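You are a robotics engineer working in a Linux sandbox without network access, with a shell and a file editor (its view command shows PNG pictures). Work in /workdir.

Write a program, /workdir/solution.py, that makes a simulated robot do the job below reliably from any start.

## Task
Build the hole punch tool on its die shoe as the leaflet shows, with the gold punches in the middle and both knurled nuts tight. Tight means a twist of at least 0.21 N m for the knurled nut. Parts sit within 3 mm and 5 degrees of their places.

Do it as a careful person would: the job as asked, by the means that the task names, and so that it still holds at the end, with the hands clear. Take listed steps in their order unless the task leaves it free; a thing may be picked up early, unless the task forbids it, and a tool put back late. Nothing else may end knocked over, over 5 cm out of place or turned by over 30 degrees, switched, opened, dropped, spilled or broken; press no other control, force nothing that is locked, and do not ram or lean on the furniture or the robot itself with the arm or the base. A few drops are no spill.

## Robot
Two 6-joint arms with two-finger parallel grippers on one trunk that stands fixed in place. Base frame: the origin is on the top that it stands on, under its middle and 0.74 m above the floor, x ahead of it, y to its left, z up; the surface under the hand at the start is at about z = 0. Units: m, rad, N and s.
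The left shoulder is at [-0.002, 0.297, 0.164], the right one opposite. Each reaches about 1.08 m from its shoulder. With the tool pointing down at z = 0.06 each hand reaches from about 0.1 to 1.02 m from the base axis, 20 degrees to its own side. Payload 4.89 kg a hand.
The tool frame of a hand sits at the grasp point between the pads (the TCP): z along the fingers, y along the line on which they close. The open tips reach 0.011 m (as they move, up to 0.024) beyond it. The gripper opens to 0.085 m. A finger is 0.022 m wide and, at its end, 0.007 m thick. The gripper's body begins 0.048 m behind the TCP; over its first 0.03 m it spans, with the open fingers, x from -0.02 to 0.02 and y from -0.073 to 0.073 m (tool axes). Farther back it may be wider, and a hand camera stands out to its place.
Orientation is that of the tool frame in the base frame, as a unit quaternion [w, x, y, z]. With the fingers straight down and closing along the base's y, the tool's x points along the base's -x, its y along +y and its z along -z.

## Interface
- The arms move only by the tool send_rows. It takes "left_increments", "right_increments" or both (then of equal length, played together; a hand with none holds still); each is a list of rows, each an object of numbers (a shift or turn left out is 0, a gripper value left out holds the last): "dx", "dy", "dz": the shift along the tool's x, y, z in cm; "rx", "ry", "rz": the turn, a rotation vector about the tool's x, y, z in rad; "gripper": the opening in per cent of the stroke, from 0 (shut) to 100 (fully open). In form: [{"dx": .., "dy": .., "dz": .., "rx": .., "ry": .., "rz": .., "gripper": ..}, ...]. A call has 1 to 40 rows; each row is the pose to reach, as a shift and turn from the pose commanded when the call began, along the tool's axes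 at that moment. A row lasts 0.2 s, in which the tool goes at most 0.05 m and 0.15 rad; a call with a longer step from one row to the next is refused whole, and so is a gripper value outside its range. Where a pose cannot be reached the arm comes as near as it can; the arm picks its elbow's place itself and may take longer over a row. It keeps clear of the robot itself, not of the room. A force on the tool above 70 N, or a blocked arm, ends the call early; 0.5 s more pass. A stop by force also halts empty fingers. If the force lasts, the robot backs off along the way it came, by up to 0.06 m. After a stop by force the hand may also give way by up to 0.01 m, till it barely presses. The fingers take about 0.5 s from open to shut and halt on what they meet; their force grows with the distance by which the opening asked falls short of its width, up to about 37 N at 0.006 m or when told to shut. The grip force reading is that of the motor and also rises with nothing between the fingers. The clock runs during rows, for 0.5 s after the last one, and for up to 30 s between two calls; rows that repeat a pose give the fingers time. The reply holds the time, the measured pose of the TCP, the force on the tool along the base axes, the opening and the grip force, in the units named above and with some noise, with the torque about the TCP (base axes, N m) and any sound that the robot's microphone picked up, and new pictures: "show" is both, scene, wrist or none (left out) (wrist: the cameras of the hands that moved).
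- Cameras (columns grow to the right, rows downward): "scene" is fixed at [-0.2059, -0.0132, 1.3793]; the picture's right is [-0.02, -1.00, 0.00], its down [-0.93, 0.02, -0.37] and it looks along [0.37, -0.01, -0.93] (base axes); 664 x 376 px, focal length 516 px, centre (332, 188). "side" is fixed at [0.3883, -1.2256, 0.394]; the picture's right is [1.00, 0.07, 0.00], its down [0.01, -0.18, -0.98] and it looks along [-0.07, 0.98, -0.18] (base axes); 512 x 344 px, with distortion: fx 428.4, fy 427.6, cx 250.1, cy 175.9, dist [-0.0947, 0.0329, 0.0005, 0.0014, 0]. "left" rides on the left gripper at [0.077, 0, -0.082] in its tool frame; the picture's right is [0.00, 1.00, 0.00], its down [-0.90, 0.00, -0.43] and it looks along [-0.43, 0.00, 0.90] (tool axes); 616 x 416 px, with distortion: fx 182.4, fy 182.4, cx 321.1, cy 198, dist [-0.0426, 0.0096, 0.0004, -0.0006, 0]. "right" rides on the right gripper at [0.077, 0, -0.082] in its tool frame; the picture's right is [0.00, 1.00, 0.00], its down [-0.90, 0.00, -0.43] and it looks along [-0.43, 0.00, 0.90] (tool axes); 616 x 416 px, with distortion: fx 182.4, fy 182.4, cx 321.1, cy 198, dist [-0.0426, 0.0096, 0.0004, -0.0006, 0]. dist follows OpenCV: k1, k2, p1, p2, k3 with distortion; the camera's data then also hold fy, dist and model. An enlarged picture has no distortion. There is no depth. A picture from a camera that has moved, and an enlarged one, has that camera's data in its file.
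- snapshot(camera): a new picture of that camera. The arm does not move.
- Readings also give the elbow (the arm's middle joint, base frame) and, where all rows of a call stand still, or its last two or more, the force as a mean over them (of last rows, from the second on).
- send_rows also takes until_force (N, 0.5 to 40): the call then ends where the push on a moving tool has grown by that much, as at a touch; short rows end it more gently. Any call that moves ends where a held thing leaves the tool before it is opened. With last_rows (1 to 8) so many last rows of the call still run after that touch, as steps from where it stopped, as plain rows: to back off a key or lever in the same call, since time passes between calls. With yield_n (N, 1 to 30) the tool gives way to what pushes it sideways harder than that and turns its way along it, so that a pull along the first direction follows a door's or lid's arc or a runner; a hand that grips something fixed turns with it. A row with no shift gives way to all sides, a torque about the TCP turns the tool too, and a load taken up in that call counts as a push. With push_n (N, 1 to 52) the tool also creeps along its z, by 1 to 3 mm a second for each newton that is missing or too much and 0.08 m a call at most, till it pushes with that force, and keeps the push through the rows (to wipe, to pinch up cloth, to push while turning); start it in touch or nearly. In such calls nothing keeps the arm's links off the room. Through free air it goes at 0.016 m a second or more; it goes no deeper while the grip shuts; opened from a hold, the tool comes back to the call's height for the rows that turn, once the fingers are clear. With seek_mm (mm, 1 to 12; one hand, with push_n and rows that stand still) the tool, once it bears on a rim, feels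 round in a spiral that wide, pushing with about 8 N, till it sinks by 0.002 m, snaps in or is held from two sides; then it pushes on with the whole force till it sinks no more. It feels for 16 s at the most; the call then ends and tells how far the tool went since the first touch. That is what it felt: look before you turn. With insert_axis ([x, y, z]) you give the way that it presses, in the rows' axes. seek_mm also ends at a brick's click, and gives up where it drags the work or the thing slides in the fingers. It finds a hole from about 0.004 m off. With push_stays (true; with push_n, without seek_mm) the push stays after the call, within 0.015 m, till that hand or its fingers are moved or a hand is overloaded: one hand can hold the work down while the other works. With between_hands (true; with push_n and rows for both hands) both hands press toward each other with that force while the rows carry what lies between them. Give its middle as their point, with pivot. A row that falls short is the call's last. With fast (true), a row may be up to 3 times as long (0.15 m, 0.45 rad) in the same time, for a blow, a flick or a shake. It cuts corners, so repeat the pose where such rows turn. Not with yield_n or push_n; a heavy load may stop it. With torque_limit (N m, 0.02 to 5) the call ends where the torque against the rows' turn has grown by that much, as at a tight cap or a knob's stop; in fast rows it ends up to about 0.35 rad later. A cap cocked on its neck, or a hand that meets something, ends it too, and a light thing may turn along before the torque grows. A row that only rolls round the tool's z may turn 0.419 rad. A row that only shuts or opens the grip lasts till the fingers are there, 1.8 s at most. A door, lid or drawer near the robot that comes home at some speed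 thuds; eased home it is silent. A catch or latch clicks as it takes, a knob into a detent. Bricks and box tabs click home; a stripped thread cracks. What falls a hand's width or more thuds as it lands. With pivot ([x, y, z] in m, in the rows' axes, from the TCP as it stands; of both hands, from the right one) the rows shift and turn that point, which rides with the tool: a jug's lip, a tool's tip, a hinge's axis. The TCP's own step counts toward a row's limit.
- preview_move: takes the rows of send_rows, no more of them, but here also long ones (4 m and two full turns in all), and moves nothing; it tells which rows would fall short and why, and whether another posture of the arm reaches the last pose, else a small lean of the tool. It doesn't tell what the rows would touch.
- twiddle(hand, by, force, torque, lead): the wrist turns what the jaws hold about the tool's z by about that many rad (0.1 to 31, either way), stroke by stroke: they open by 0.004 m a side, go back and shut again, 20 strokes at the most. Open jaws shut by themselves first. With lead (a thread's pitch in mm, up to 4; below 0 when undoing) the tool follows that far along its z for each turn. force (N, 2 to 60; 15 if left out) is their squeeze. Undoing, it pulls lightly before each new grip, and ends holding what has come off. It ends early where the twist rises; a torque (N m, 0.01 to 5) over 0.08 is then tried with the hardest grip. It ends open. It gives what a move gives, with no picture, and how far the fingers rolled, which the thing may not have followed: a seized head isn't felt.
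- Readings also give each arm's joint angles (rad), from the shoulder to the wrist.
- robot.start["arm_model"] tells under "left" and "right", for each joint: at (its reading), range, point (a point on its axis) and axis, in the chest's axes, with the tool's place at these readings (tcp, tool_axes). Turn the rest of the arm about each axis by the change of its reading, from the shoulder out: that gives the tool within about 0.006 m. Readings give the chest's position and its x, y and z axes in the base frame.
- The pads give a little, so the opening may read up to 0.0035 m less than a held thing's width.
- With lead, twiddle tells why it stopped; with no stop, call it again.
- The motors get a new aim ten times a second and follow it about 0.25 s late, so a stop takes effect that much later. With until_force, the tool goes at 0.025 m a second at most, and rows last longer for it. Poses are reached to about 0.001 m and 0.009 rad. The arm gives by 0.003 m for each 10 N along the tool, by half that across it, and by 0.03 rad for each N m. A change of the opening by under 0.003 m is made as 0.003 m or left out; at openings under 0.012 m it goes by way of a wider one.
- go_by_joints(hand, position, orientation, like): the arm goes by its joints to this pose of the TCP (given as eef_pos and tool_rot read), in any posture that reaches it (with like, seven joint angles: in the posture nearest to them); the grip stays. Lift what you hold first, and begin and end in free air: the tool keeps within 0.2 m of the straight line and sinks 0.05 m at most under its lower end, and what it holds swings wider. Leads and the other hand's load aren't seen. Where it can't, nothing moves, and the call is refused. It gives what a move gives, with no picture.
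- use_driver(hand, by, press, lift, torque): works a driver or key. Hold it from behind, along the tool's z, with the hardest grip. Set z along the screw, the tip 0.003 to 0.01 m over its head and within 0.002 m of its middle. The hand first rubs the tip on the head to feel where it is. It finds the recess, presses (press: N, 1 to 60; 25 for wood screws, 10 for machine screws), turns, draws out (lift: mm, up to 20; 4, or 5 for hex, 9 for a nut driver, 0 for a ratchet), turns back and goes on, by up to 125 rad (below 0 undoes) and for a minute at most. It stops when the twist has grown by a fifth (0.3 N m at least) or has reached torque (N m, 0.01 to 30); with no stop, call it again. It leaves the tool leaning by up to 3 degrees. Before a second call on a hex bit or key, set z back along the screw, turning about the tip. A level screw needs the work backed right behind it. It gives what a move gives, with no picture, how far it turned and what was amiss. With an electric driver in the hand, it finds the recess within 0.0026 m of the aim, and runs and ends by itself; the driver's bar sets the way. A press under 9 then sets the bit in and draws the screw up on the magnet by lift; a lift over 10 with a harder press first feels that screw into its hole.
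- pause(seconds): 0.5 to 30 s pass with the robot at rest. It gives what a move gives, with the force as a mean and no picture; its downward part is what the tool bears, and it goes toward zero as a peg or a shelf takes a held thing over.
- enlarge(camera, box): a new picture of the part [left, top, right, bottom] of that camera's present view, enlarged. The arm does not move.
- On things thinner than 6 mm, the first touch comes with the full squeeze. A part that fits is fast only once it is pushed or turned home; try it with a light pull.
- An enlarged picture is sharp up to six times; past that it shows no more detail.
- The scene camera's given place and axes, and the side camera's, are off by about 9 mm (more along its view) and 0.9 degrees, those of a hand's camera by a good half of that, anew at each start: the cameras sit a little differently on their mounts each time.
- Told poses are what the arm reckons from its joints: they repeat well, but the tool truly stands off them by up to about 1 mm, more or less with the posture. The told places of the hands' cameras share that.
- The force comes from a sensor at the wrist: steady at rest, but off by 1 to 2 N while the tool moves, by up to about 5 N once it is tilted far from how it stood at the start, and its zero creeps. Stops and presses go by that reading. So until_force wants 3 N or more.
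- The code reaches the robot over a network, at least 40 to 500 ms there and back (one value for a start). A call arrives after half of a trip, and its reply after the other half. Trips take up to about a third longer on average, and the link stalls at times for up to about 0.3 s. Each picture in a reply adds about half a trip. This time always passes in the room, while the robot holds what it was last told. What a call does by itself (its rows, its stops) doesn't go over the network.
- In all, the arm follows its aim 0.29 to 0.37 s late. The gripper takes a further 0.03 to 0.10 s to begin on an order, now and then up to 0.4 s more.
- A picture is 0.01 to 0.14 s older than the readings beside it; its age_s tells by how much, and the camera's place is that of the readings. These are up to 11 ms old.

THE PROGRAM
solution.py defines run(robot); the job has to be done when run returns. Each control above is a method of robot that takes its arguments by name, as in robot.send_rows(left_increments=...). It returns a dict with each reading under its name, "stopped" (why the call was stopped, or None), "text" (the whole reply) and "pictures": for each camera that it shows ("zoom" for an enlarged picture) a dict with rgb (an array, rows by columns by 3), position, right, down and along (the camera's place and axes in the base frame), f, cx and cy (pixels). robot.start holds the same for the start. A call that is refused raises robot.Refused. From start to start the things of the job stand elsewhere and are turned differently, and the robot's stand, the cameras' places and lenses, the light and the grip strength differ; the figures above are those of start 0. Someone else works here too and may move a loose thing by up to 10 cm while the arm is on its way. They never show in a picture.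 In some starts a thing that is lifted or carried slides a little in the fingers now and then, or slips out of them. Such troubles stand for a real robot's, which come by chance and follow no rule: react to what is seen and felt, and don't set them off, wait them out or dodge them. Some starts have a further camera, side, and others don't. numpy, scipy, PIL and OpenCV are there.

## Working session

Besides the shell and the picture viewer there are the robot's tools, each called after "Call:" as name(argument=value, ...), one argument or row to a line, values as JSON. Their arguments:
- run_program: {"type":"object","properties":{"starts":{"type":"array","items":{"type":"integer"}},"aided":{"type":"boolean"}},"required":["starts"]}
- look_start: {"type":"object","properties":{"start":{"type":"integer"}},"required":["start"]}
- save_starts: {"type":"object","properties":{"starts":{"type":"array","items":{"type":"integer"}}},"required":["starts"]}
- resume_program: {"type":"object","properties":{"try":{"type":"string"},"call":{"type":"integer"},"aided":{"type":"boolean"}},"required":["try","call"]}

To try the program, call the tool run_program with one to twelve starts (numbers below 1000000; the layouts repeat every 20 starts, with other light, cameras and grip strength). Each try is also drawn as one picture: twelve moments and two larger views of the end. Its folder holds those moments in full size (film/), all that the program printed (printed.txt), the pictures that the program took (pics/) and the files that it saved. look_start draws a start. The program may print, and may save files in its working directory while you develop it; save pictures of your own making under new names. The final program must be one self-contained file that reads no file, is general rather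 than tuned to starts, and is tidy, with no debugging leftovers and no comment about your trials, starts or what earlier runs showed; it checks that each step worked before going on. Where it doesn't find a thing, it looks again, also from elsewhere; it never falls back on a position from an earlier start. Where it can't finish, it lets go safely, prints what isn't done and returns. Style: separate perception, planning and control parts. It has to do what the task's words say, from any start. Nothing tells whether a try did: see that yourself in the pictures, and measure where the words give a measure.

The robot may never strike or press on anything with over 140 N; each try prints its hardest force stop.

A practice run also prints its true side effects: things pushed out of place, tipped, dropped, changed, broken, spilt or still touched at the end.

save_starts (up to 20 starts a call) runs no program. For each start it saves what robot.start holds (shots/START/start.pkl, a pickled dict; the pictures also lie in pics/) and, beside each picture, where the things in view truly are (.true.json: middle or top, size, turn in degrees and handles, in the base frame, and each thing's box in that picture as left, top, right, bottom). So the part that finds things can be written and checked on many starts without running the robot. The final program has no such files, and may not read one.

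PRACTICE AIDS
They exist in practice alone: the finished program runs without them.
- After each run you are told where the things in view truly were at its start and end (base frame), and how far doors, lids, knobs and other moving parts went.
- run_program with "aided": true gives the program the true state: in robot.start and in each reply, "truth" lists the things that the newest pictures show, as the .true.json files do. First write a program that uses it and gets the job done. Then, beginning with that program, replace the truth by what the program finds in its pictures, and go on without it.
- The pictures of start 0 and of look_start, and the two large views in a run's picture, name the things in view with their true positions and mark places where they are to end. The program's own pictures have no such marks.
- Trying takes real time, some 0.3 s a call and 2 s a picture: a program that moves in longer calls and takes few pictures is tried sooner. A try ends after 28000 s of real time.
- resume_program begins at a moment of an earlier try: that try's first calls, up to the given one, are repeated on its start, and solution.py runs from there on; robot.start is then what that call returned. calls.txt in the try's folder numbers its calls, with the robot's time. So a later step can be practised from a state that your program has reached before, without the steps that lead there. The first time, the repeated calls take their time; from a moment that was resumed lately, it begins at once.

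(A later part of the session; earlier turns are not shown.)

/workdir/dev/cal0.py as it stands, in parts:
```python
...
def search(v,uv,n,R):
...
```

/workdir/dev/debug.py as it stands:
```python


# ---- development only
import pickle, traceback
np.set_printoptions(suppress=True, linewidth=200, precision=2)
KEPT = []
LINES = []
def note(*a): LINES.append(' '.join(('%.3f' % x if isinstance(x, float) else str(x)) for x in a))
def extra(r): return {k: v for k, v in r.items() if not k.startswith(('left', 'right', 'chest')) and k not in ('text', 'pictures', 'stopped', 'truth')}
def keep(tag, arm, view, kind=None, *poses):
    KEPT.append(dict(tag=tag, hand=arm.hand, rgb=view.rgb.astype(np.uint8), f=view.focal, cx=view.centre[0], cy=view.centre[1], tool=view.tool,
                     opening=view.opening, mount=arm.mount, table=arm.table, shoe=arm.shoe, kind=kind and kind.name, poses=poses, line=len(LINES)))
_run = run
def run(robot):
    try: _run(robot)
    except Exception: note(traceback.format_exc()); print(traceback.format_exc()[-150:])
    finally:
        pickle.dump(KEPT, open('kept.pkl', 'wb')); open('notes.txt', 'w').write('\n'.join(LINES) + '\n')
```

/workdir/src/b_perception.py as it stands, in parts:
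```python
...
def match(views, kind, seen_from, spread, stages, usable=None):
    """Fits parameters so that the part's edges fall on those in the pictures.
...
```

Call:
run_program(
  starts=[2,3,4,5,6,7,8,9],
)

```text
start 2: the program ran to its end; ended at 229 s after 132 calls; force stops 0; side effects: none; picture: runs/017_start2/film.png
truly, at the start (base frame, m): black die plate middle [0.22, 0.132, 0.006], turned -83.0 degrees; silver guide plate middle [0.309, 0.267, 0.006], turned -85.0 degrees; blue head plate middle [0.419, 0.209, 0.005], turned -103.0 degrees; thin black punch middle [0.458, -0.206, 0.024], turned -56.0 degrees; thick gold punch middle [0.498, -0.266, 0.024], turned -56.0 degrees; thick gold punch middle [0.438, -0.176, 0.024], turned -56.0 degrees; thin black punch middle [0.478, -0.236, 0.024], turned -56.0 degrees; red die spring middle [0.202, -0.102, 0.023], turned -123.0 degrees; red die spring middle [0.163, -0.163, 0.023], turned -123.0 degrees; knurled nut middle [0.157, -0.073, 0.017], turned -123.0 degrees; knurled nut middle [0.118, -0.133, 0.017], turned -123.0 degrees; leaflet middle [0.594, 0.091, 0.133], turned -93.0 degrees; punch block middle [0.468, -0.221, 0.015], turned -56.0 degrees
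truly, at the end (base frame, m): black die plate middle [0.33, 0.02, 0.026], turned -90.0 degrees; silver guide plate middle [0.33, 0.02, 0.056], turned -90.0 degrees; blue head plate middle [0.419, 0.209, 0.005], turned -103.0 degrees; thin black punch middle [0.458, -0.206, 0.024], turned -56.0 degrees; thick gold punch middle [0.498, -0.266, 0.024], turned -57.0 degrees; thick gold punch middle [0.33, 0.01, 0.056], turned -56.0 degrees; thin black punch middle [0.478, -0.236, 0.024], turned -57.0 degrees; red die spring middle [0.331, -0.042, 0.035], turned -122.0 degrees; red die spring middle [0.33, 0.082, 0.035], turned -122.0 degrees; knurled nut middle [0.157, -0.073, 0.017], turned -123.0 degrees; knurled nut middle [0.118, -0.133, 0.017], turned -123.0 degrees; parts board middle [0.161, -0.118, 0.011], turned -123.0 degrees; leaflet middle [0.594, 0.091, 0.133], turned -93.0 degrees; punch block middle [0.468, -0.221, 0.015], turned -57.0 degrees
6, in build
    self.step(seat)
    ~~~~~~~~~^^^^^^
  File "solution.py", line 945, in step
    raise RuntimeError("not seen")
RuntimeError: not seen

start 3: the program ran to its end; ended at 698 s after 259 calls; force stops 0; side effects: none; picture: runs/017_start3/film.png
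truly, at the start (base frame, m): black die plate middle [0.188, 0.223, 0.006], turned -89.0 degrees; silver guide plate middle [0.33, 0.258, 0.006], turned -82.0 degrees; blue head plate middle [0.402, 0.228, 0.005], turned -88.0 degrees; thin black punch middle [0.387, -0.145, 0.024], turned -97.0 degrees; thick gold punch middle [0.378, -0.217, 0.024], turned -97.0 degrees; thick gold punch middle [0.392, -0.11, 0.024], turned -97.0 degrees; thin black punch middle [0.383, -0.181, 0.024], turned -97.0 degrees; red die spring middle [0.227, -0.085, 0.023], turned -56.0 degrees; red die spring middle [0.267, -0.145, 0.023], turned -56.0 degrees; knurled nut middle [0.183, -0.115, 0.017], turned -56.0 degrees; knurled nut middle [0.223, -0.175, 0.017], turned -56.0 degrees; leaflet middle [0.591, -0.051, 0.133], turned -85.0 degrees; punch block middle [0.385, -0.163, 0.015], turned -97.0 degrees; parts board middle [0.226, -0.13, 0.011], turned -56.0 degrees
truly, at the end (base frame, m): black die plate middle [0.33, 0.02, 0.026], turned -90.0 degrees; silver guide plate middle [0.33, 0.02, 0.056], turned -90.0 degrees; blue head plate middle [0.33, 0.021, 0.082], turned -90.0 degrees; thin black punch middle [0.33, 0.048, 0.056], turned -98.0 degrees; thick gold punch middle [0.331, 0.029, 0.056], turned -98.0 degrees; thick gold punch middle [0.331, 0.01, 0.056], turned -97.0 degrees; thin black punch middle [0.331, -0.009, 0.056], turned -98.0 degrees; red die spring middle [0.331, 0.082, 0.035], turned -57.0 degrees; red die spring middle [0.33, -0.042, 0.035], turned -58.0 degrees; knurled nut middle [0.33, 0.082, 0.095], turned -74.0 degrees; knurled nut middle [0.33, -0.042, 0.095], turned -75.0 degrees; punch block middle [0.385, -0.163, 0.015], turned -97.0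 degrees; parts board middle [0.226, -0.13, 0.011], turned -56.0 degrees; leaflet middle [0.591, -0.051, 0.133], turned -85.0 degrees
die plate the left arm was stopped: stopped in row 10 (left hand): the held thing left the tool; the commanded pose is now the measured one

start 4: the program ran to its end; ended at 744 s after 276 calls; force stops 0; side effects: none; picture: runs/017_start4/film.png
truly, at the start (base frame, m): black die plate middle [0.199, 0.26, 0.006], turned -112.0 degrees; silver guide plate middle [0.282, 0.281, 0.006], turned -90.0 degrees; blue head plate middle [0.415, 0.193, 0.005], turned -72.0 degrees; thin black punch middle [0.309, -0.229, 0.024], turned -76.0 degrees; thick gold punch middle [0.327, -0.299, 0.024], turned -76.0 degrees; thick gold punch middle [0.3, -0.194, 0.024], turned -76.0 degrees; thin black punch middle [0.318, -0.264, 0.024], turned -76.0 degrees; red die spring middle [0.191, -0.134, 0.023], turned -68.0 degrees; red die spring middle [0.218, -0.201, 0.023], turned -68.0 degrees; knurled nut middle [0.141, -0.154, 0.017], turned -68.0 degrees; knurled nut middle [0.168, -0.221, 0.017], turned -68.0 degrees; leaflet middle [0.602, -0.064, 0.133], turned -95.0 degrees
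truly, at the end (base frame, m): black die plate middle [0.33, 0.02, 0.026], turned -90.0 degrees; silver guide plate middle [0.33, 0.02, 0.056], turned -90.0 degrees; blue head plate middle [0.33, 0.02, 0.082], turned -90.0 degrees; thin black punch middle [0.33, -0.009, 0.056], turned -75.0 degrees; thick gold punch middle [0.33, 0.01, 0.056], turned -76.0 degrees; thick gold punch middle [0.331, 0.029, 0.056], turned -75.0 degrees; thin black punch middle [0.331, 0.048, 0.056], turned -74.0 degrees; red die spring middle [0.329, 0.082, 0.035], turned -68.0 degrees; red die spring middle [0.33, -0.042, 0.035], turned -68.0 degrees; knurled nut middle [0.33, -0.042, 0.095], turned -91.0 degrees; knurled nut middle [0.33, 0.082, 0.095], turned -74.0 degrees; punch block middle [0.312, -0.247, 0.015], turned -76.0 degrees; parts board middle [0.18, -0.177, 0.011], turned -68.0 degrees; leaflet middle [0.602, -0.064, 0.133], turned -95.0 degrees

start 5: the program ran to its end; ended at 266 s after 132 calls; force stops 0; side effects: none; picture: runs/017_start5/film.png
truly, at the start (base frame, m): black die plate middle [0.215, 0.218, 0.006], turned -70.0 degrees; silver guide plate middle [0.3, 0.28, 0.006], turned -83.0 degrees; blue head plate middle [0.406, 0.301, 0.005], turned -66.0 degrees; thin black punch middle [0.309, -0.179, 0.024], turned -86.0 degrees; thick gold punch middle [0.315, -0.25, 0.024], turned -86.0 degrees; thick gold punch middle [0.306, -0.143, 0.024], turned -86.0 degrees; thin black punch middle [0.312, -0.214, 0.024], turned -86.0 degrees; red die spring middle [0.16, -0.075, 0.023], turned -64.0 degrees; red die spring middle [0.192, -0.14, 0.023], turned -64.0 degrees; knurled nut middle [0.112, -0.1, 0.017], turned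 -64.0 degrees; knurled nut middle [0.144, -0.164, 0.017], turned -64.0 degrees; leaflet middle [0.572, -0.029, 0.133], turned -84.0 degrees; punch block middle [0.311, -0.196, 0.015], turned -86.0 degrees
truly, at the end (base frame, m): black die plate middle [0.33, 0.02, 0.026], turned -90.0 degrees; silver guide plate middle [0.33, 0.02, 0.056], turned -90.0 degrees; blue head plate middle [0.406, 0.301, 0.005], turned -66.0 degrees; thin black punch middle [0.309, -0.179, 0.024], turned -85.0 degrees; thick gold punch middle [0.315, -0.25, 0.024], turned -85.0 degrees; thick gold punch middle [0.33, 0.01, 0.056], turned -85.0 degrees; thin black punch middle [0.312, -0.214, 0.024], turned -85.0 degrees; red die spring middle [0.33, 0.083, 0.035], turned -66.0 degrees; red die spring middle [0.331, -0.042, 0.035], turned -66.0 degrees; knurled nut middle [0.112, -0.1, 0.017], turned -64.0 degrees; knurled nut middle [0.144, -0.164, 0.017], turned -64.0 degrees; leaflet middle [0.572, -0.029, 0.133], turned -84.0 degrees; punch block middle [0.311, -0.196, 0.015], turned -85.0 degrees; parts board middle [0.153, -0.119, 0.011], turned -64.0 degrees
6, in build
    self.step(seat)
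    ~~~~~~~~~^^^^^^
  File "solution.py", line 945, in step
    raise RuntimeError("not seen")
RuntimeError: not seen

start 6: the program ran to its end; ended at 294 s after 166 calls; force stops 0; side effects: none; picture: runs/017_start6/film.png
truly, at the start (base frame, m): black die plate middle [0.145, 0.15, 0.006], turned -70.0 degrees; silver guide plate middle [0.304, 0.248, 0.006], turned -75.0 degrees; blue head plate middle [0.471, 0.269, 0.005], turned -83.0 degrees; thin black punch middle [0.423, -0.169, 0.024], turned -94.0 degrees; thick gold punch middle [0.418, -0.241, 0.024], turned -94.0 degrees; thick gold punch middle [0.425, -0.133, 0.024], turned -94.0 degrees; thin black punch middle [0.421, -0.205, 0.024], turned -94.0 degrees; red die spring middle [0.337, -0.163, 0.023], turned -95.0 degrees; red die spring middle [0.332, -0.235, 0.023], turned -95.0 degrees; knurled nut middle [0.284, -0.158, 0.017], turned -95.0 degrees; knurled nut middle [0.278, -0.23, 0.017], turned -95.0 degrees; leaflet middle [0.576, -0.076, 0.133], turned -87.0 degrees
truly, at the end (base frame, m): black die plate middle [0.33, 0.02, 0.026], turned -90.0 degrees; silver guide plate middle [0.33, 0.02, 0.056], turned -90.0 degrees; blue head plate middle [0.471, 0.269, 0.005], turned -83.0 degrees; thin black punch middle [0.422, -0.169, 0.024], turned -94.0 degrees; thick gold punch middle [0.33, 0.029, 0.056], turned -94.0 degrees; thick gold punch middle [0.33, 0.01, 0.056], turned -94.0 degrees; thin black punch middle [0.33, -0.009, 0.056], turned -94.0 degrees; red die spring middle [0.33, 0.081, 0.035], turned -95.0 degrees; red die spring middle [0.33, -0.043, 0.035], turned -95.0 degrees; knurled nut middle [0.284, -0.158, 0.017], turned -95.0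 degrees; knurled nut middle [0.278, -0.23, 0.017], turned -95.0 degrees; parts board middle [0.309, -0.197, 0.011], turned -95.0 degrees; punch block middle [0.421, -0.187, 0.015], turned -94.0 degrees; leaflet middle [0.576, -0.076, 0.133], turned -87.0 degrees
6, in build
    self.step(seat)
    ~~~~~~~~~^^^^^^
  File "solution.py", line 945, in step
    raise RuntimeError("not seen")
RuntimeError: not seen

start 7: the program ran to its end; ended at 653 s after 307 calls; force stops 0; side effects: none; picture: runs/017_start7/film.png
truly, at the start (base frame, m): black die plate middle [0.22, 0.234, 0.006], turned -98.0 degrees; silver guide plate middle [0.321, 0.26, 0.006], turned -112.0 degrees; blue head plate middle [0.453, 0.28, 0.005], turned -102.0 degrees; thin black punch middle [0.4, -0.231, 0.024], turned -71.0 degrees; thick gold punch middle [0.424, -0.299, 0.024], turned -71.0 degrees; thick gold punch middle [0.388, -0.197, 0.024], turned -71.0 degrees; thin black punch middle [0.412, -0.265, 0.024], turned -71.0 degrees; red die spring middle [0.181, -0.134, 0.023], turned -56.0 degrees; red die spring middle [0.222, -0.193, 0.023], turned -56.0 degrees; knurled nut middle [0.137, -0.164, 0.017], turned -56.0 degrees; knurled nut middle [0.177, -0.224, 0.017], turned -56.0 degrees; leaflet middle [0.617, 0.04, 0.133], turned -94.0 degrees; punch block middle [0.406, -0.248, 0.015], turned -71.0 degrees
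truly, at the end (base frame, m): black die plate middle [0.33, 0.02, 0.026], turned -90.0 degrees; silver guide plate middle [0.33, 0.019, 0.056], turned -90.0 degrees; blue head plate middle [0.33, 0.02, 0.082], turned -90.0 degrees; thin black punch middle [0.33, 0.048, 0.056], turned -74.0 degrees; thick gold punch middle [0.329, 0.01, 0.056], turned -72.0 degrees; thick gold punch middle [0.33, 0.029, 0.056], turned -72.0 degrees; thin black punch middle [0.33, -0.009, 0.056], turned -72.0 degrees; red die spring middle [0.33, 0.081, 0.035], turned -70.0 degrees; red die spring middle [0.33, -0.041, 0.035], turned -68.0 degrees; knurled nut middle [0.33, -0.042, 0.095], turned -72.0 degrees; knurled nut middle [0.4, -0.121, 0.009], turned -47.0 degrees; punch block middle [0.405, -0.248, 0.015], turned -71.0 degrees; parts board middle [0.18, -0.178, 0.011], turned -56.0 degrees; leaflet middle [0.617, 0.04, 0.133], turned -94.0 degrees
left nut the right arm was stopped: stopped in row 5 (right hand): the held thing left the tool; the commanded pose is now the measured one
left nut it has moved
left nut it has moved
Not done: left nut

start 8: the program ran to its end; ended at 218 s after 129 calls; force stops 0; side effects: none; picture: runs/017_start8/film.png
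truly, at the start (base frame, m): black die plate middle [0.223, 0.171, 0.006], turned -118.0 degrees; silver guide plate middle [0.332, 0.239, 0.006], turned -85.0 degrees; blue head plate middle [0.4, 0.21, 0.005], turned -87.0 degrees; thin black punch middle [0.412, -0.198, 0.024], turned -115.0 degrees; thick gold punch middle [0.382, -0.263, 0.024], turned -115.0 degrees; thick gold punch middle [0.427, -0.165, 0.024], turned -115.0 degrees; thin black punch middle [0.397, -0.231, 0.024], turned -115.0 degrees; red die spring middle [0.208, -0.17, 0.023], turned -117.0 degrees; red die spring middle [0.176, -0.234, 0.023], turned -117.0 degrees; knurled nut middle [0.16, -0.145, 0.017], turned -117.0 degrees; knurled nut middle [0.127, -0.21, 0.017], turned -117.0 degrees; leaflet middle [0.608, 0.148, 0.133], turned -107.0 degrees; punch block middle [0.404, -0.214, 0.015], turned -115.0 degrees
truly, at the end (base frame, m): black die plate middle [0.33, 0.02, 0.026], turned -90.0 degrees; silver guide plate middle [0.33, 0.019, 0.056], turned -90.0 degrees; blue head plate middle [0.4, 0.21, 0.005], turned -87.0 degrees; thin black punch middle [0.412, -0.198, 0.024], turned -115.0 degrees; thick gold punch middle [0.382, -0.263, 0.024], turned -115.0 degrees; thick gold punch middle [0.33, 0.01, 0.056], turned -115.0 degrees; thin black punch middle [0.397, -0.231, 0.024], turned -115.0 degrees; red die spring middle [0.33, -0.042, 0.035], turned -111.0 degrees; red die spring middle [0.33, 0.082, 0.035], turned -87.0 degrees; knurled nut middle [0.16, -0.145, 0.017], turned -117.0 degrees; knurled nut middle [0.127, -0.21, 0.017], turned -117.0 degrees; punch block middle [0.404, -0.214, 0.015], turned -115.0 degrees; parts board middle [0.169, -0.19, 0.011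], turned -117.0 degrees; leaflet middle [0.608, 0.148, 0.133], turned -107.0 degrees
6, in build
    self.step(seat)
    ~~~~~~~~~^^^^^^
  File "solution.py", line 945, in step
    raise RuntimeError("not seen")
RuntimeError: not seen

start 9: the program ran to its end; ended at 260 s after 130 calls; force stops 0; side effects: none; picture: runs/017_start9/film.png
truly, at the start (base frame, m): black die plate middle [0.153, 0.186, 0.006], turned -108.0 degrees; silver guide plate middle [0.319, 0.229, 0.006], turned -61.0 degrees; blue head plate middle [0.445, 0.264, 0.005], turned -91.0 degrees; thin black punch middle [0.426, -0.166, 0.024], turned -80.0 degrees; thick gold punch middle [0.438, -0.237, 0.024], turned -80.0 degrees; thick gold punch middle [0.42, -0.13, 0.024], turned -80.0 degrees; thin black punch middle [0.432, -0.201, 0.024], turned -80.0 degrees; red die spring middle [0.283, -0.207, 0.023], turned -91.0 degrees; red die spring middle [0.282, -0.279, 0.023], turned -91.0 degrees; knurled nut middle [0.229, -0.206, 0.017], turned -91.0 degrees; knurled nut middle [0.228, -0.278, 0.017], turned -91.0 degrees; leaflet middle [0.611, 0.105, 0.133], turned -89.0 degrees
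truly, at the end (base frame, m): black die plate middle [0.33, 0.02, 0.026], turned -90.0 degrees; silver guide plate middle [0.33, 0.02, 0.056], turned -90.0 degrees; blue head plate middle [0.445, 0.264, 0.005], turned -91.0 degrees; thin black punch middle [0.426, -0.166, 0.024], turned -80.0 degrees; thick gold punch middle [0.438, -0.237, 0.024], turned -80.0 degrees; thick gold punch middle [0.331, 0.011, 0.056], turned -79.0 degrees; thin black punch middle [0.432, -0.201, 0.024], turned -80.0 degrees; red die spring middle [0.33, -0.042, 0.035], turned -91.0 degrees; red die spring middle [0.33, 0.082, 0.035], turned -91.0 degrees; knurled nut middle [0.229, -0.206, 0.017], turned -91.0 degrees; knurled nut middle [0.228, -0.278, 0.017], turned -91.0 degrees; punch block middle [0.429, -0.184, 0.015], turned -80.0 degrees; leaflet middle [0.611, 0.105, 0.133], turned -89.0 degrees; parts board middle [0.257, -0.243, 0.011], turned -91.0 degrees
6, in build
    self.step(seat)
    ~~~~~~~~~^^^^^^
  File "solution.py", line 945, in step
    raise RuntimeError("not seen")
RuntimeError: not seen
```

```bash
cd /workdir; for s in 2 5 6; do grep -h "survey.*punch" runs/017_start$s/notes.txt | cut -c1-170; done; echo; cat > dev/stat.py <<'E'
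import re,sys,glob,numpy as np
for d in sorted(glob.glob(f'/workdir/runs/{sys.argv[1]}*')):
    lab='';base=None;out=[]
    for l in open(d+'/notes.txt'):
        if not l.startswith(' ') and not l.startswith('SET'): lab=' '.join(l.split()[:-1])
        m=re.match(r'\s+(closed|lifted|over|stuck) shift \[(.*?)\] turn \[(.*?)\] sup (\S+) w (\S+)',l)
        if m:
            v=np.array((m[2]+' '+m[3]).split(),float)
            if m[1]=='closed' : base=v
            elif abs(v[:3]-base[:3]).max()>1.8 or float(m[4])<0.7: out.append(f'  {lab} {m[1]} {(v-base).round(1)} sup {m[4]} w {m[5]}')
        m=re.match(r'\s+down: left (\S+)',l)
        if m and abs(float(m[1]))>1.3 and not 'nut' in lab: out.append(f'  {lab} left {m[1]}')
        if 'seek' in l: out.append('  '+l.strip()[:5]+l.strip()[50:110])
        if 'twiddle' in l and 'None' not in l: out.append('  '+re.sub(r'\{.*rolled','',l.strip())[:130])
        if 'SETB' in l: out.append(l.strip()[:140])
    print(d[-7:],re.search(r'gripped w \S+ \[.*?\] (\S+)',open(d+'/notes.txt').read())[1]); print('\n'.join(out))
E
python3 dev/stat.py 017
```

```text
   survey thick gold punch [(array([ 438.85, -177.41]), np.float64(0.66)), (array([ 498., -266.]), np.float32(0.0))]
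   survey thin black punch [(array([ 478.  , -236.14]), np.float64(0.43)), (array([ 458.38, -206.24]), np.float64(0.4))]
   survey punch block [(array([ 468.28, -221.32]), np.float64(0.69))]
   survey thick gold punch [(array([ 306.19, -141.38]), np.float64(0.78)), (array([ 315., -250.]), np.float32(0.0))]
   survey thin black punch [(array([ 308.94, -177.99]), np.float64(0.52)), (array([ 311.91, -213.9 ]), np.float64(0.49))]
   survey punch block [(array([ 310.33, -196.05]), np.float64(0.71))]
   survey thick gold punch [(array([ 425.8 , -133.75]), np.float64(0.69)), (array([ 416.46, -242.18]), np.float64(0.67))]
   survey thin black punch [(array([ 419.34, -205.53]), np.float64(0.42)), (array([ 421.75, -169.48]), np.float64(0.38))]
   survey punch block [(array([ 421.23, -187.38]), np.float64(0.67))]

_start2 33.500
  guide plate left 1.5
_start3 21.800
SETBACK the left arm was stopped: stopped in row 10 (left hand): the held thing left the tool; the commanded pose is now the measured one [0
  twiddle the twist at the wrist rose to the torque asked for ': 3.159, 'strokes': 4} [-0.25  0.26  0.  ] [ 1.08 -0.01 -0.  ] 0.044
  twiddle the twist at the wrist rose to the torque asked for ': 3.159, 'strokes': 4} [-0.63  0.28  0.1 ] [1.05 0.01 0.  ] 0.044
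_start4 38.000
  right gold punch left 26.3
  seek  side 241.400 [0.17 0.04 0.1 ] [0.1 0.1 0. ]
  twiddle the twist at the wrist rose to the torque asked for ': 2.217, 'strokes': 3} [ 0.27 -0.91  1.4 ] [-0.79  0.   -0.01] 0.044
  twiddle the twist at the wrist rose to the torque asked for ': 3.159, 'strokes': 4} [ 0.33 -0.11  0.7 ] [ 1.09 -0.   -0.01] 0.044
_start5 26.800

_start6 40.800
  left spring over [ 1.   0.4 -1.3  0.4  2.8  0.1] sup 0.69 w 24.0
_start7 21.200
  head plate over [-0.3 -0.1  3.5  0.1 -4.6  1.2] sup 0.98 w 35.9
  twiddle the twist at the wrist rose to the torque asked for ': 2.862, 'strokes': 3} [-0.07  1.13  1.1 ] [-1.55 -0.   -0.01] 0.045
SETBACK the right arm was stopped: stopped in row 5 (right hand): the held thing left the tool; the commanded pose is now the measured one [
SETBACK it has moved [ 0.4  -0.12  0.04] 0.054 {'clock': 625.6, 'head pan, tilt': [-0.093, 1.126]}
SETBACK it has moved [ 0.4  -0.12  0.04] 0.054 {'clock': 645.3, 'head pan, tilt': [-0.093, 1.126]}
_start8 27.000

_start9 27.900
```

```bash
cd /workdir && ls -la . src dev && cat build.sh && cat src/a_model.py
```

```text
.:
total 116
drwxr-xr-x  9 agent agent  4096 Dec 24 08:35 .
drwxr-xr-x 22 root  root   4096 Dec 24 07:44 ..
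drwxr-xr-x  2 agent agent  4096 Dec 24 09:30 __pycache__
-rwxr-xr-x  1 agent agent   205 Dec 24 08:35 build.sh
drwxr-xr-x  2 agent agent  4096 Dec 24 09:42 dev
-rw-r--r--  1 agent agent   831 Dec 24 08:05 lay.py
-rw-r--r--  1 agent agent 20182 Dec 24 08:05 lay.txt
drwxr-xr-x  2 agent agent  4096 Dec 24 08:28 pics
drwxr-xr-x 33 agent agent  4096 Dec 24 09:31 runs
drwxr-xr-x 22 agent agent  4096 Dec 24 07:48 shots
-rw-r--r--  1 agent agent 45884 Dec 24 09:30 solution.py
drwxr-xr-x  2 agent agent  4096 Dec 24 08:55 src
drwxr-xr-x  3 agent agent  4096 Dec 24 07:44 start0

dev:
total 72
drwxr-xr-x 2 agent agent 4096 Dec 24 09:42 .
drwxr-xr-x 9 agent agent 4096 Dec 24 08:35 ..
-rw-r--r-- 1 agent agent 1368 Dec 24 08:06 base.py
-rw-r--r-- 1 agent agent 4128 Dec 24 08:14 cal0.py
-rw-r--r-- 1 agent agent 1218 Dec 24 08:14 cal1.py
-rw-r--r-- 1 agent agent 3172 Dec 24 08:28 col.py
-rw-r--r-- 1 agent agent 4511 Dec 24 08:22 collect.py
-rw-r--r-- 1 agent agent  977 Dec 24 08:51 debug.py
-rw-r--r-- 1 agent agent 1033 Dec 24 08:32 lib.py
-rw-r--r-- 1 agent agent  782 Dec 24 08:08 mont.py
-rw-r--r-- 1 agent agent 1284 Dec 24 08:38 show.py
-rw-r--r-- 1 agent agent 1078 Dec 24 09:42 stat.py
-rw-r--r-- 1 agent agent 2181 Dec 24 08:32 t1.py
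-rw-r--r-- 1 agent agent  608 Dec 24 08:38 t2.py
-rw-r--r-- 1 agent agent  260 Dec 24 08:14 x_left.pkl
-rw-r--r-- 1 agent agent  260 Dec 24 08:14 x_right.pkl

src:
total 56
drwxr-xr-x 2 agent agent  4096 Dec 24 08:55 .
drwxr-xr-x 9 agent agent  4096 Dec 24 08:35 ..
-rw-r--r-- 1 agent agent  6802 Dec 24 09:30 a_model.py
-rw-r--r-- 1 agent agent 15389 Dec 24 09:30 b_perception.py
-rw-r--r-- 1 agent agent  6849 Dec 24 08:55 c_planning.py
-rw-r--r-- 1 agent agent 15867 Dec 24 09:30 d_control.py
#!/bin/bash
cd /workdir
if [ "$1" = final ]; then cat src/*.py | python3 dev/strip.py > solution.py; else cat src/*.py dev/debug.py > solution.py; fi
python3 -m py_compile solution.py && wc -l solution.py
"""Builds the hole punch tool on its die shoe.

The file has four parts: the shapes of the things, perception (finding them
with the hand cameras), planning (grasps and ways that keep clear) and control
(moving the arms and checking each step).  Units are m, rad and N; a pose is a
4 x 4 matrix in the base frame unless its name says otherwise.
"""
import itertools
from dataclasses import dataclass, field

import cv2
import numpy as np
from scipy.spatial.transform import Rotation

# =============================================================================
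# Geometry and the shapes of the things
# =============================================================================

UP = np.array([0.0, 0.0, 1.0])
FINGERS_DOWN = np.diag([-1.0, 1.0, -1.0])
CUBE = np.array(list(itertools.product((-1.0, 1.0), repeat=3)))
inv = np.linalg.inv
norm = np.linalg.norm


def frame(position=(0, 0, 0), turn=(0, 0, 0)):
    """The pose with this position and rotation vector."""
    pose = np.eye(4)
    pose[:3, :3] = cv2.Rodrigues(np.array(turn, float))[0]
    pose[:3, 3] = position
    return pose


def turn_of(pose):
    return Rotation.from_matrix(pose[:3, :3]).as_rotvec()


def yaw_of(pose):
    return np.arctan2(pose[1, 0], pose[0, 0])


def apply(pose, points):
    return np.asarray(points) @ pose[:3, :3].T + pose[:3, 3]


def shifted(pose, shift):
    return frame(shift) @ pose


def raised(pose, height):
    return shifted(pose, UP * height)


def tool_pose(position, yaw=0.0, lean=0.0, roll=0.0):
    """Fingers down, turned by yaw; a positive lean takes the wrist away from the camera's side."""
    pose = frame(position, UP * yaw)
    pose[:3, :3] = pose[:3, :3] @ FINGERS_DOWN @ Rotation.from_euler("YX", [lean, roll]).as_matrix()
    return pose


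def tool_angles(pose):
    """The yaw, lean and roll of tool_pose."""
    return Rotation.from_matrix(pose[:3, :3] @ FINGERS_DOWN).as_euler("ZYX") * [1, 1, -1]


def circle(radius, z, x=0.0, y=0.0, count=40):
    angle = np.linspace(0, 2 * np.pi, count, endpoint=False)
    return np.c_[x + radius * np.cos(angle), y + radius * np.sin(angle), np.full(count, z)]


def rectangle(length, width, z):
    return np.c_[np.array([[1, 1], [-1, 1], [-1, -1], [1, -1]]) * [length / 2, width / 2], np.full(4, z)]


@dataclass
class Box:
    """A cuboid: the pose of its middle and half of its size."""
    pose: np.ndarray
    half: np.ndarray

    @classmethod
    def between(cls, low, high):
        low, high = np.array(low, float), np.array(high, float)
        return cls(frame((low + high) / 2), abs(high - low) / 2)

    def at(self, pose):
        return Box(pose @ self.pose, self.half)

    def corners(self, margin=0.0):
        return apply(self.pose, CUBE * (self.half + margin))


@dataclass(eq=False)
class Kind:
    """A shape, with its origin under its middle and its x along its length.

    solids are the corner points of convex pieces and marks the closed lines that show on its top.  The sides
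    of a shiny part mirror what is round it, so only its top has its colour.  The finger tips may go down to
    the height grip_z.
    """
    name: str
    colour: str
    size: tuple
    solids: list
    marks: list = field(default_factory=list)
    round: bool = False
    shiny: bool = False
    grip_z: float = 0.002

    @property
    def height(self):
        return self.size[2]

    @property
    def boxes(self):
        return [Box.between(solid.min(0), solid.max(0)) for solid in self.solids]


def slab(name, colour, size, holes=(), **traits):
    length, width, height = size
    top = rectangle(length, width, height)
    rims = [circle(d / 2, height, side * x, side * y) for x, y, d in holes for side in (1, -1)]
    return Kind(name, colour, size, [np.vstack([rectangle(length, width, 0), top])], [top] + rims, **traits)


def turned(name, colour, pieces, rings, **traits):
    """A round part from the (radius, z) outline of each piece and the radii that show on its top."""
    width, height = np.max(np.vstack(pieces), axis=0) * [2, 1]
    solids = [np.vstack([circle(radius, z) for radius, z in piece]) for piece in pieces]
    return Kind(name, colour, (width, width, height), solids, [circle(r, height) for r in rings], True, **traits)


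def punch(name, colour, shank, shiny):
    head = [(0.007, 0.026), (0.007, 0.039), (0.006, 0.040)]
    return turned(name, colour, [head, [(shank / 2, 0.0), (shank / 2, 0.026)]], [0.006], shiny=shiny, grip_z=0.028)


def shoe_body(length, width, height, radius):
    rings = [rectangle(length - 2 * radius * (1 - np.cos(a)), width - 2 * radius * (1 - np.cos(a)),
                       height - radius * (1 - np.sin(a))) for a in np.linspace(0, np.pi / 2, 5)]
    return Kind("die shoe", "green", (length, width, height), [np.vstack(rings + [rectangle(length, width, 0)])])


POST_X, GOLD_X, BLACK_X = 0.062, 0.0095, 0.0285
DOWEL_XY = (0.036, -0.016)
DOWEL_TOP, POST_TOP, STUD_TOP = 0.030, 0.076, 0.096
THREAD_PITCH_MM = 1.25
PUNCH_HOLES = [(GOLD_X, 0, 0.0086), (BLACK_X, 0, 0.0056)]

SHOE = shoe_body(0.170, 0.080, 0.020, 0.0015)
DIE = slab("black die plate", "dark", (0.088, 0.050, 0.012), PUNCH_HOLES + [(*DOWEL_XY, 0.0066)])
GUIDE = slab("silver guide plate", "silver", (0.156, 0.044, 0.012), PUNCH_HOLES + [(POST_X, 0, 0.0147)], shiny=True)
HEAD = slab("blue head plate", "blue", (0.156, 0.036, 0.010), [(POST_X, 0, 0.009)])
SPRING = turned("red die spring", "red", [[(0.011, 0.0), (0.012, 0.002), (0.012, 0.028), (0.011, 0.030)]], [],
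                grip_z=0.016)
GOLD_PUNCH = punch("thick gold punch", "gold", 0.008, shiny=False)
BLACK_PUNCH = punch("thin black punch", "black", 0.005, shiny=True)
NUT = turned("knurled nut", "silver", [[(0.0148, 0.007), (0.0148, 0.016), (0.014, 0.017)]], [0.014, 0.004],
             shiny=True, grip_z=0.005)
BLOCK = slab("punch block", "wood", (0.150, 0.040, 0.030))
BOARD = slab("parts board", "wood", (0.150, 0.110, 0.008))

STROKE = 0.085


def tip_reach(opening):
    """How far the finger tips reach beyond the TCP; they swing on an arc as the gripper shuts."""
    return np.sqrt(0.05715 ** 2 - (opening / 2 - 0.0053) ** 2) - 0.0329


def finger_boxes(opening):
    tip, inner = tip_reach(opening), opening / 2
    return [Box.between((-0.011, side * inner, tip - back), (0.011, side * (inner + thick), tip - front))
            for side in (1, -1) for thick, front, back in ((0.0075, 0.0, 0.04), (0.018, 0.02, 0.065))]


def gripper_boxes(opening):
    links = 0.064 + 0.009 * opening / STROKE
    return finger_boxes(opening) + [
        Box.between((-0.020, -links, -0.098), (0.020, links, -0.040)),
        Box.between((-0.055, -0.038, -0.125), (0.040, 0.038, -0.081)),
        Box.between((0.040, -0.045, -0.125), (0.098, 0.045, -0.080)),
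        Box.between((-0.048, -0.048, -0.280), (0.048, 0.048, -0.125))]
```

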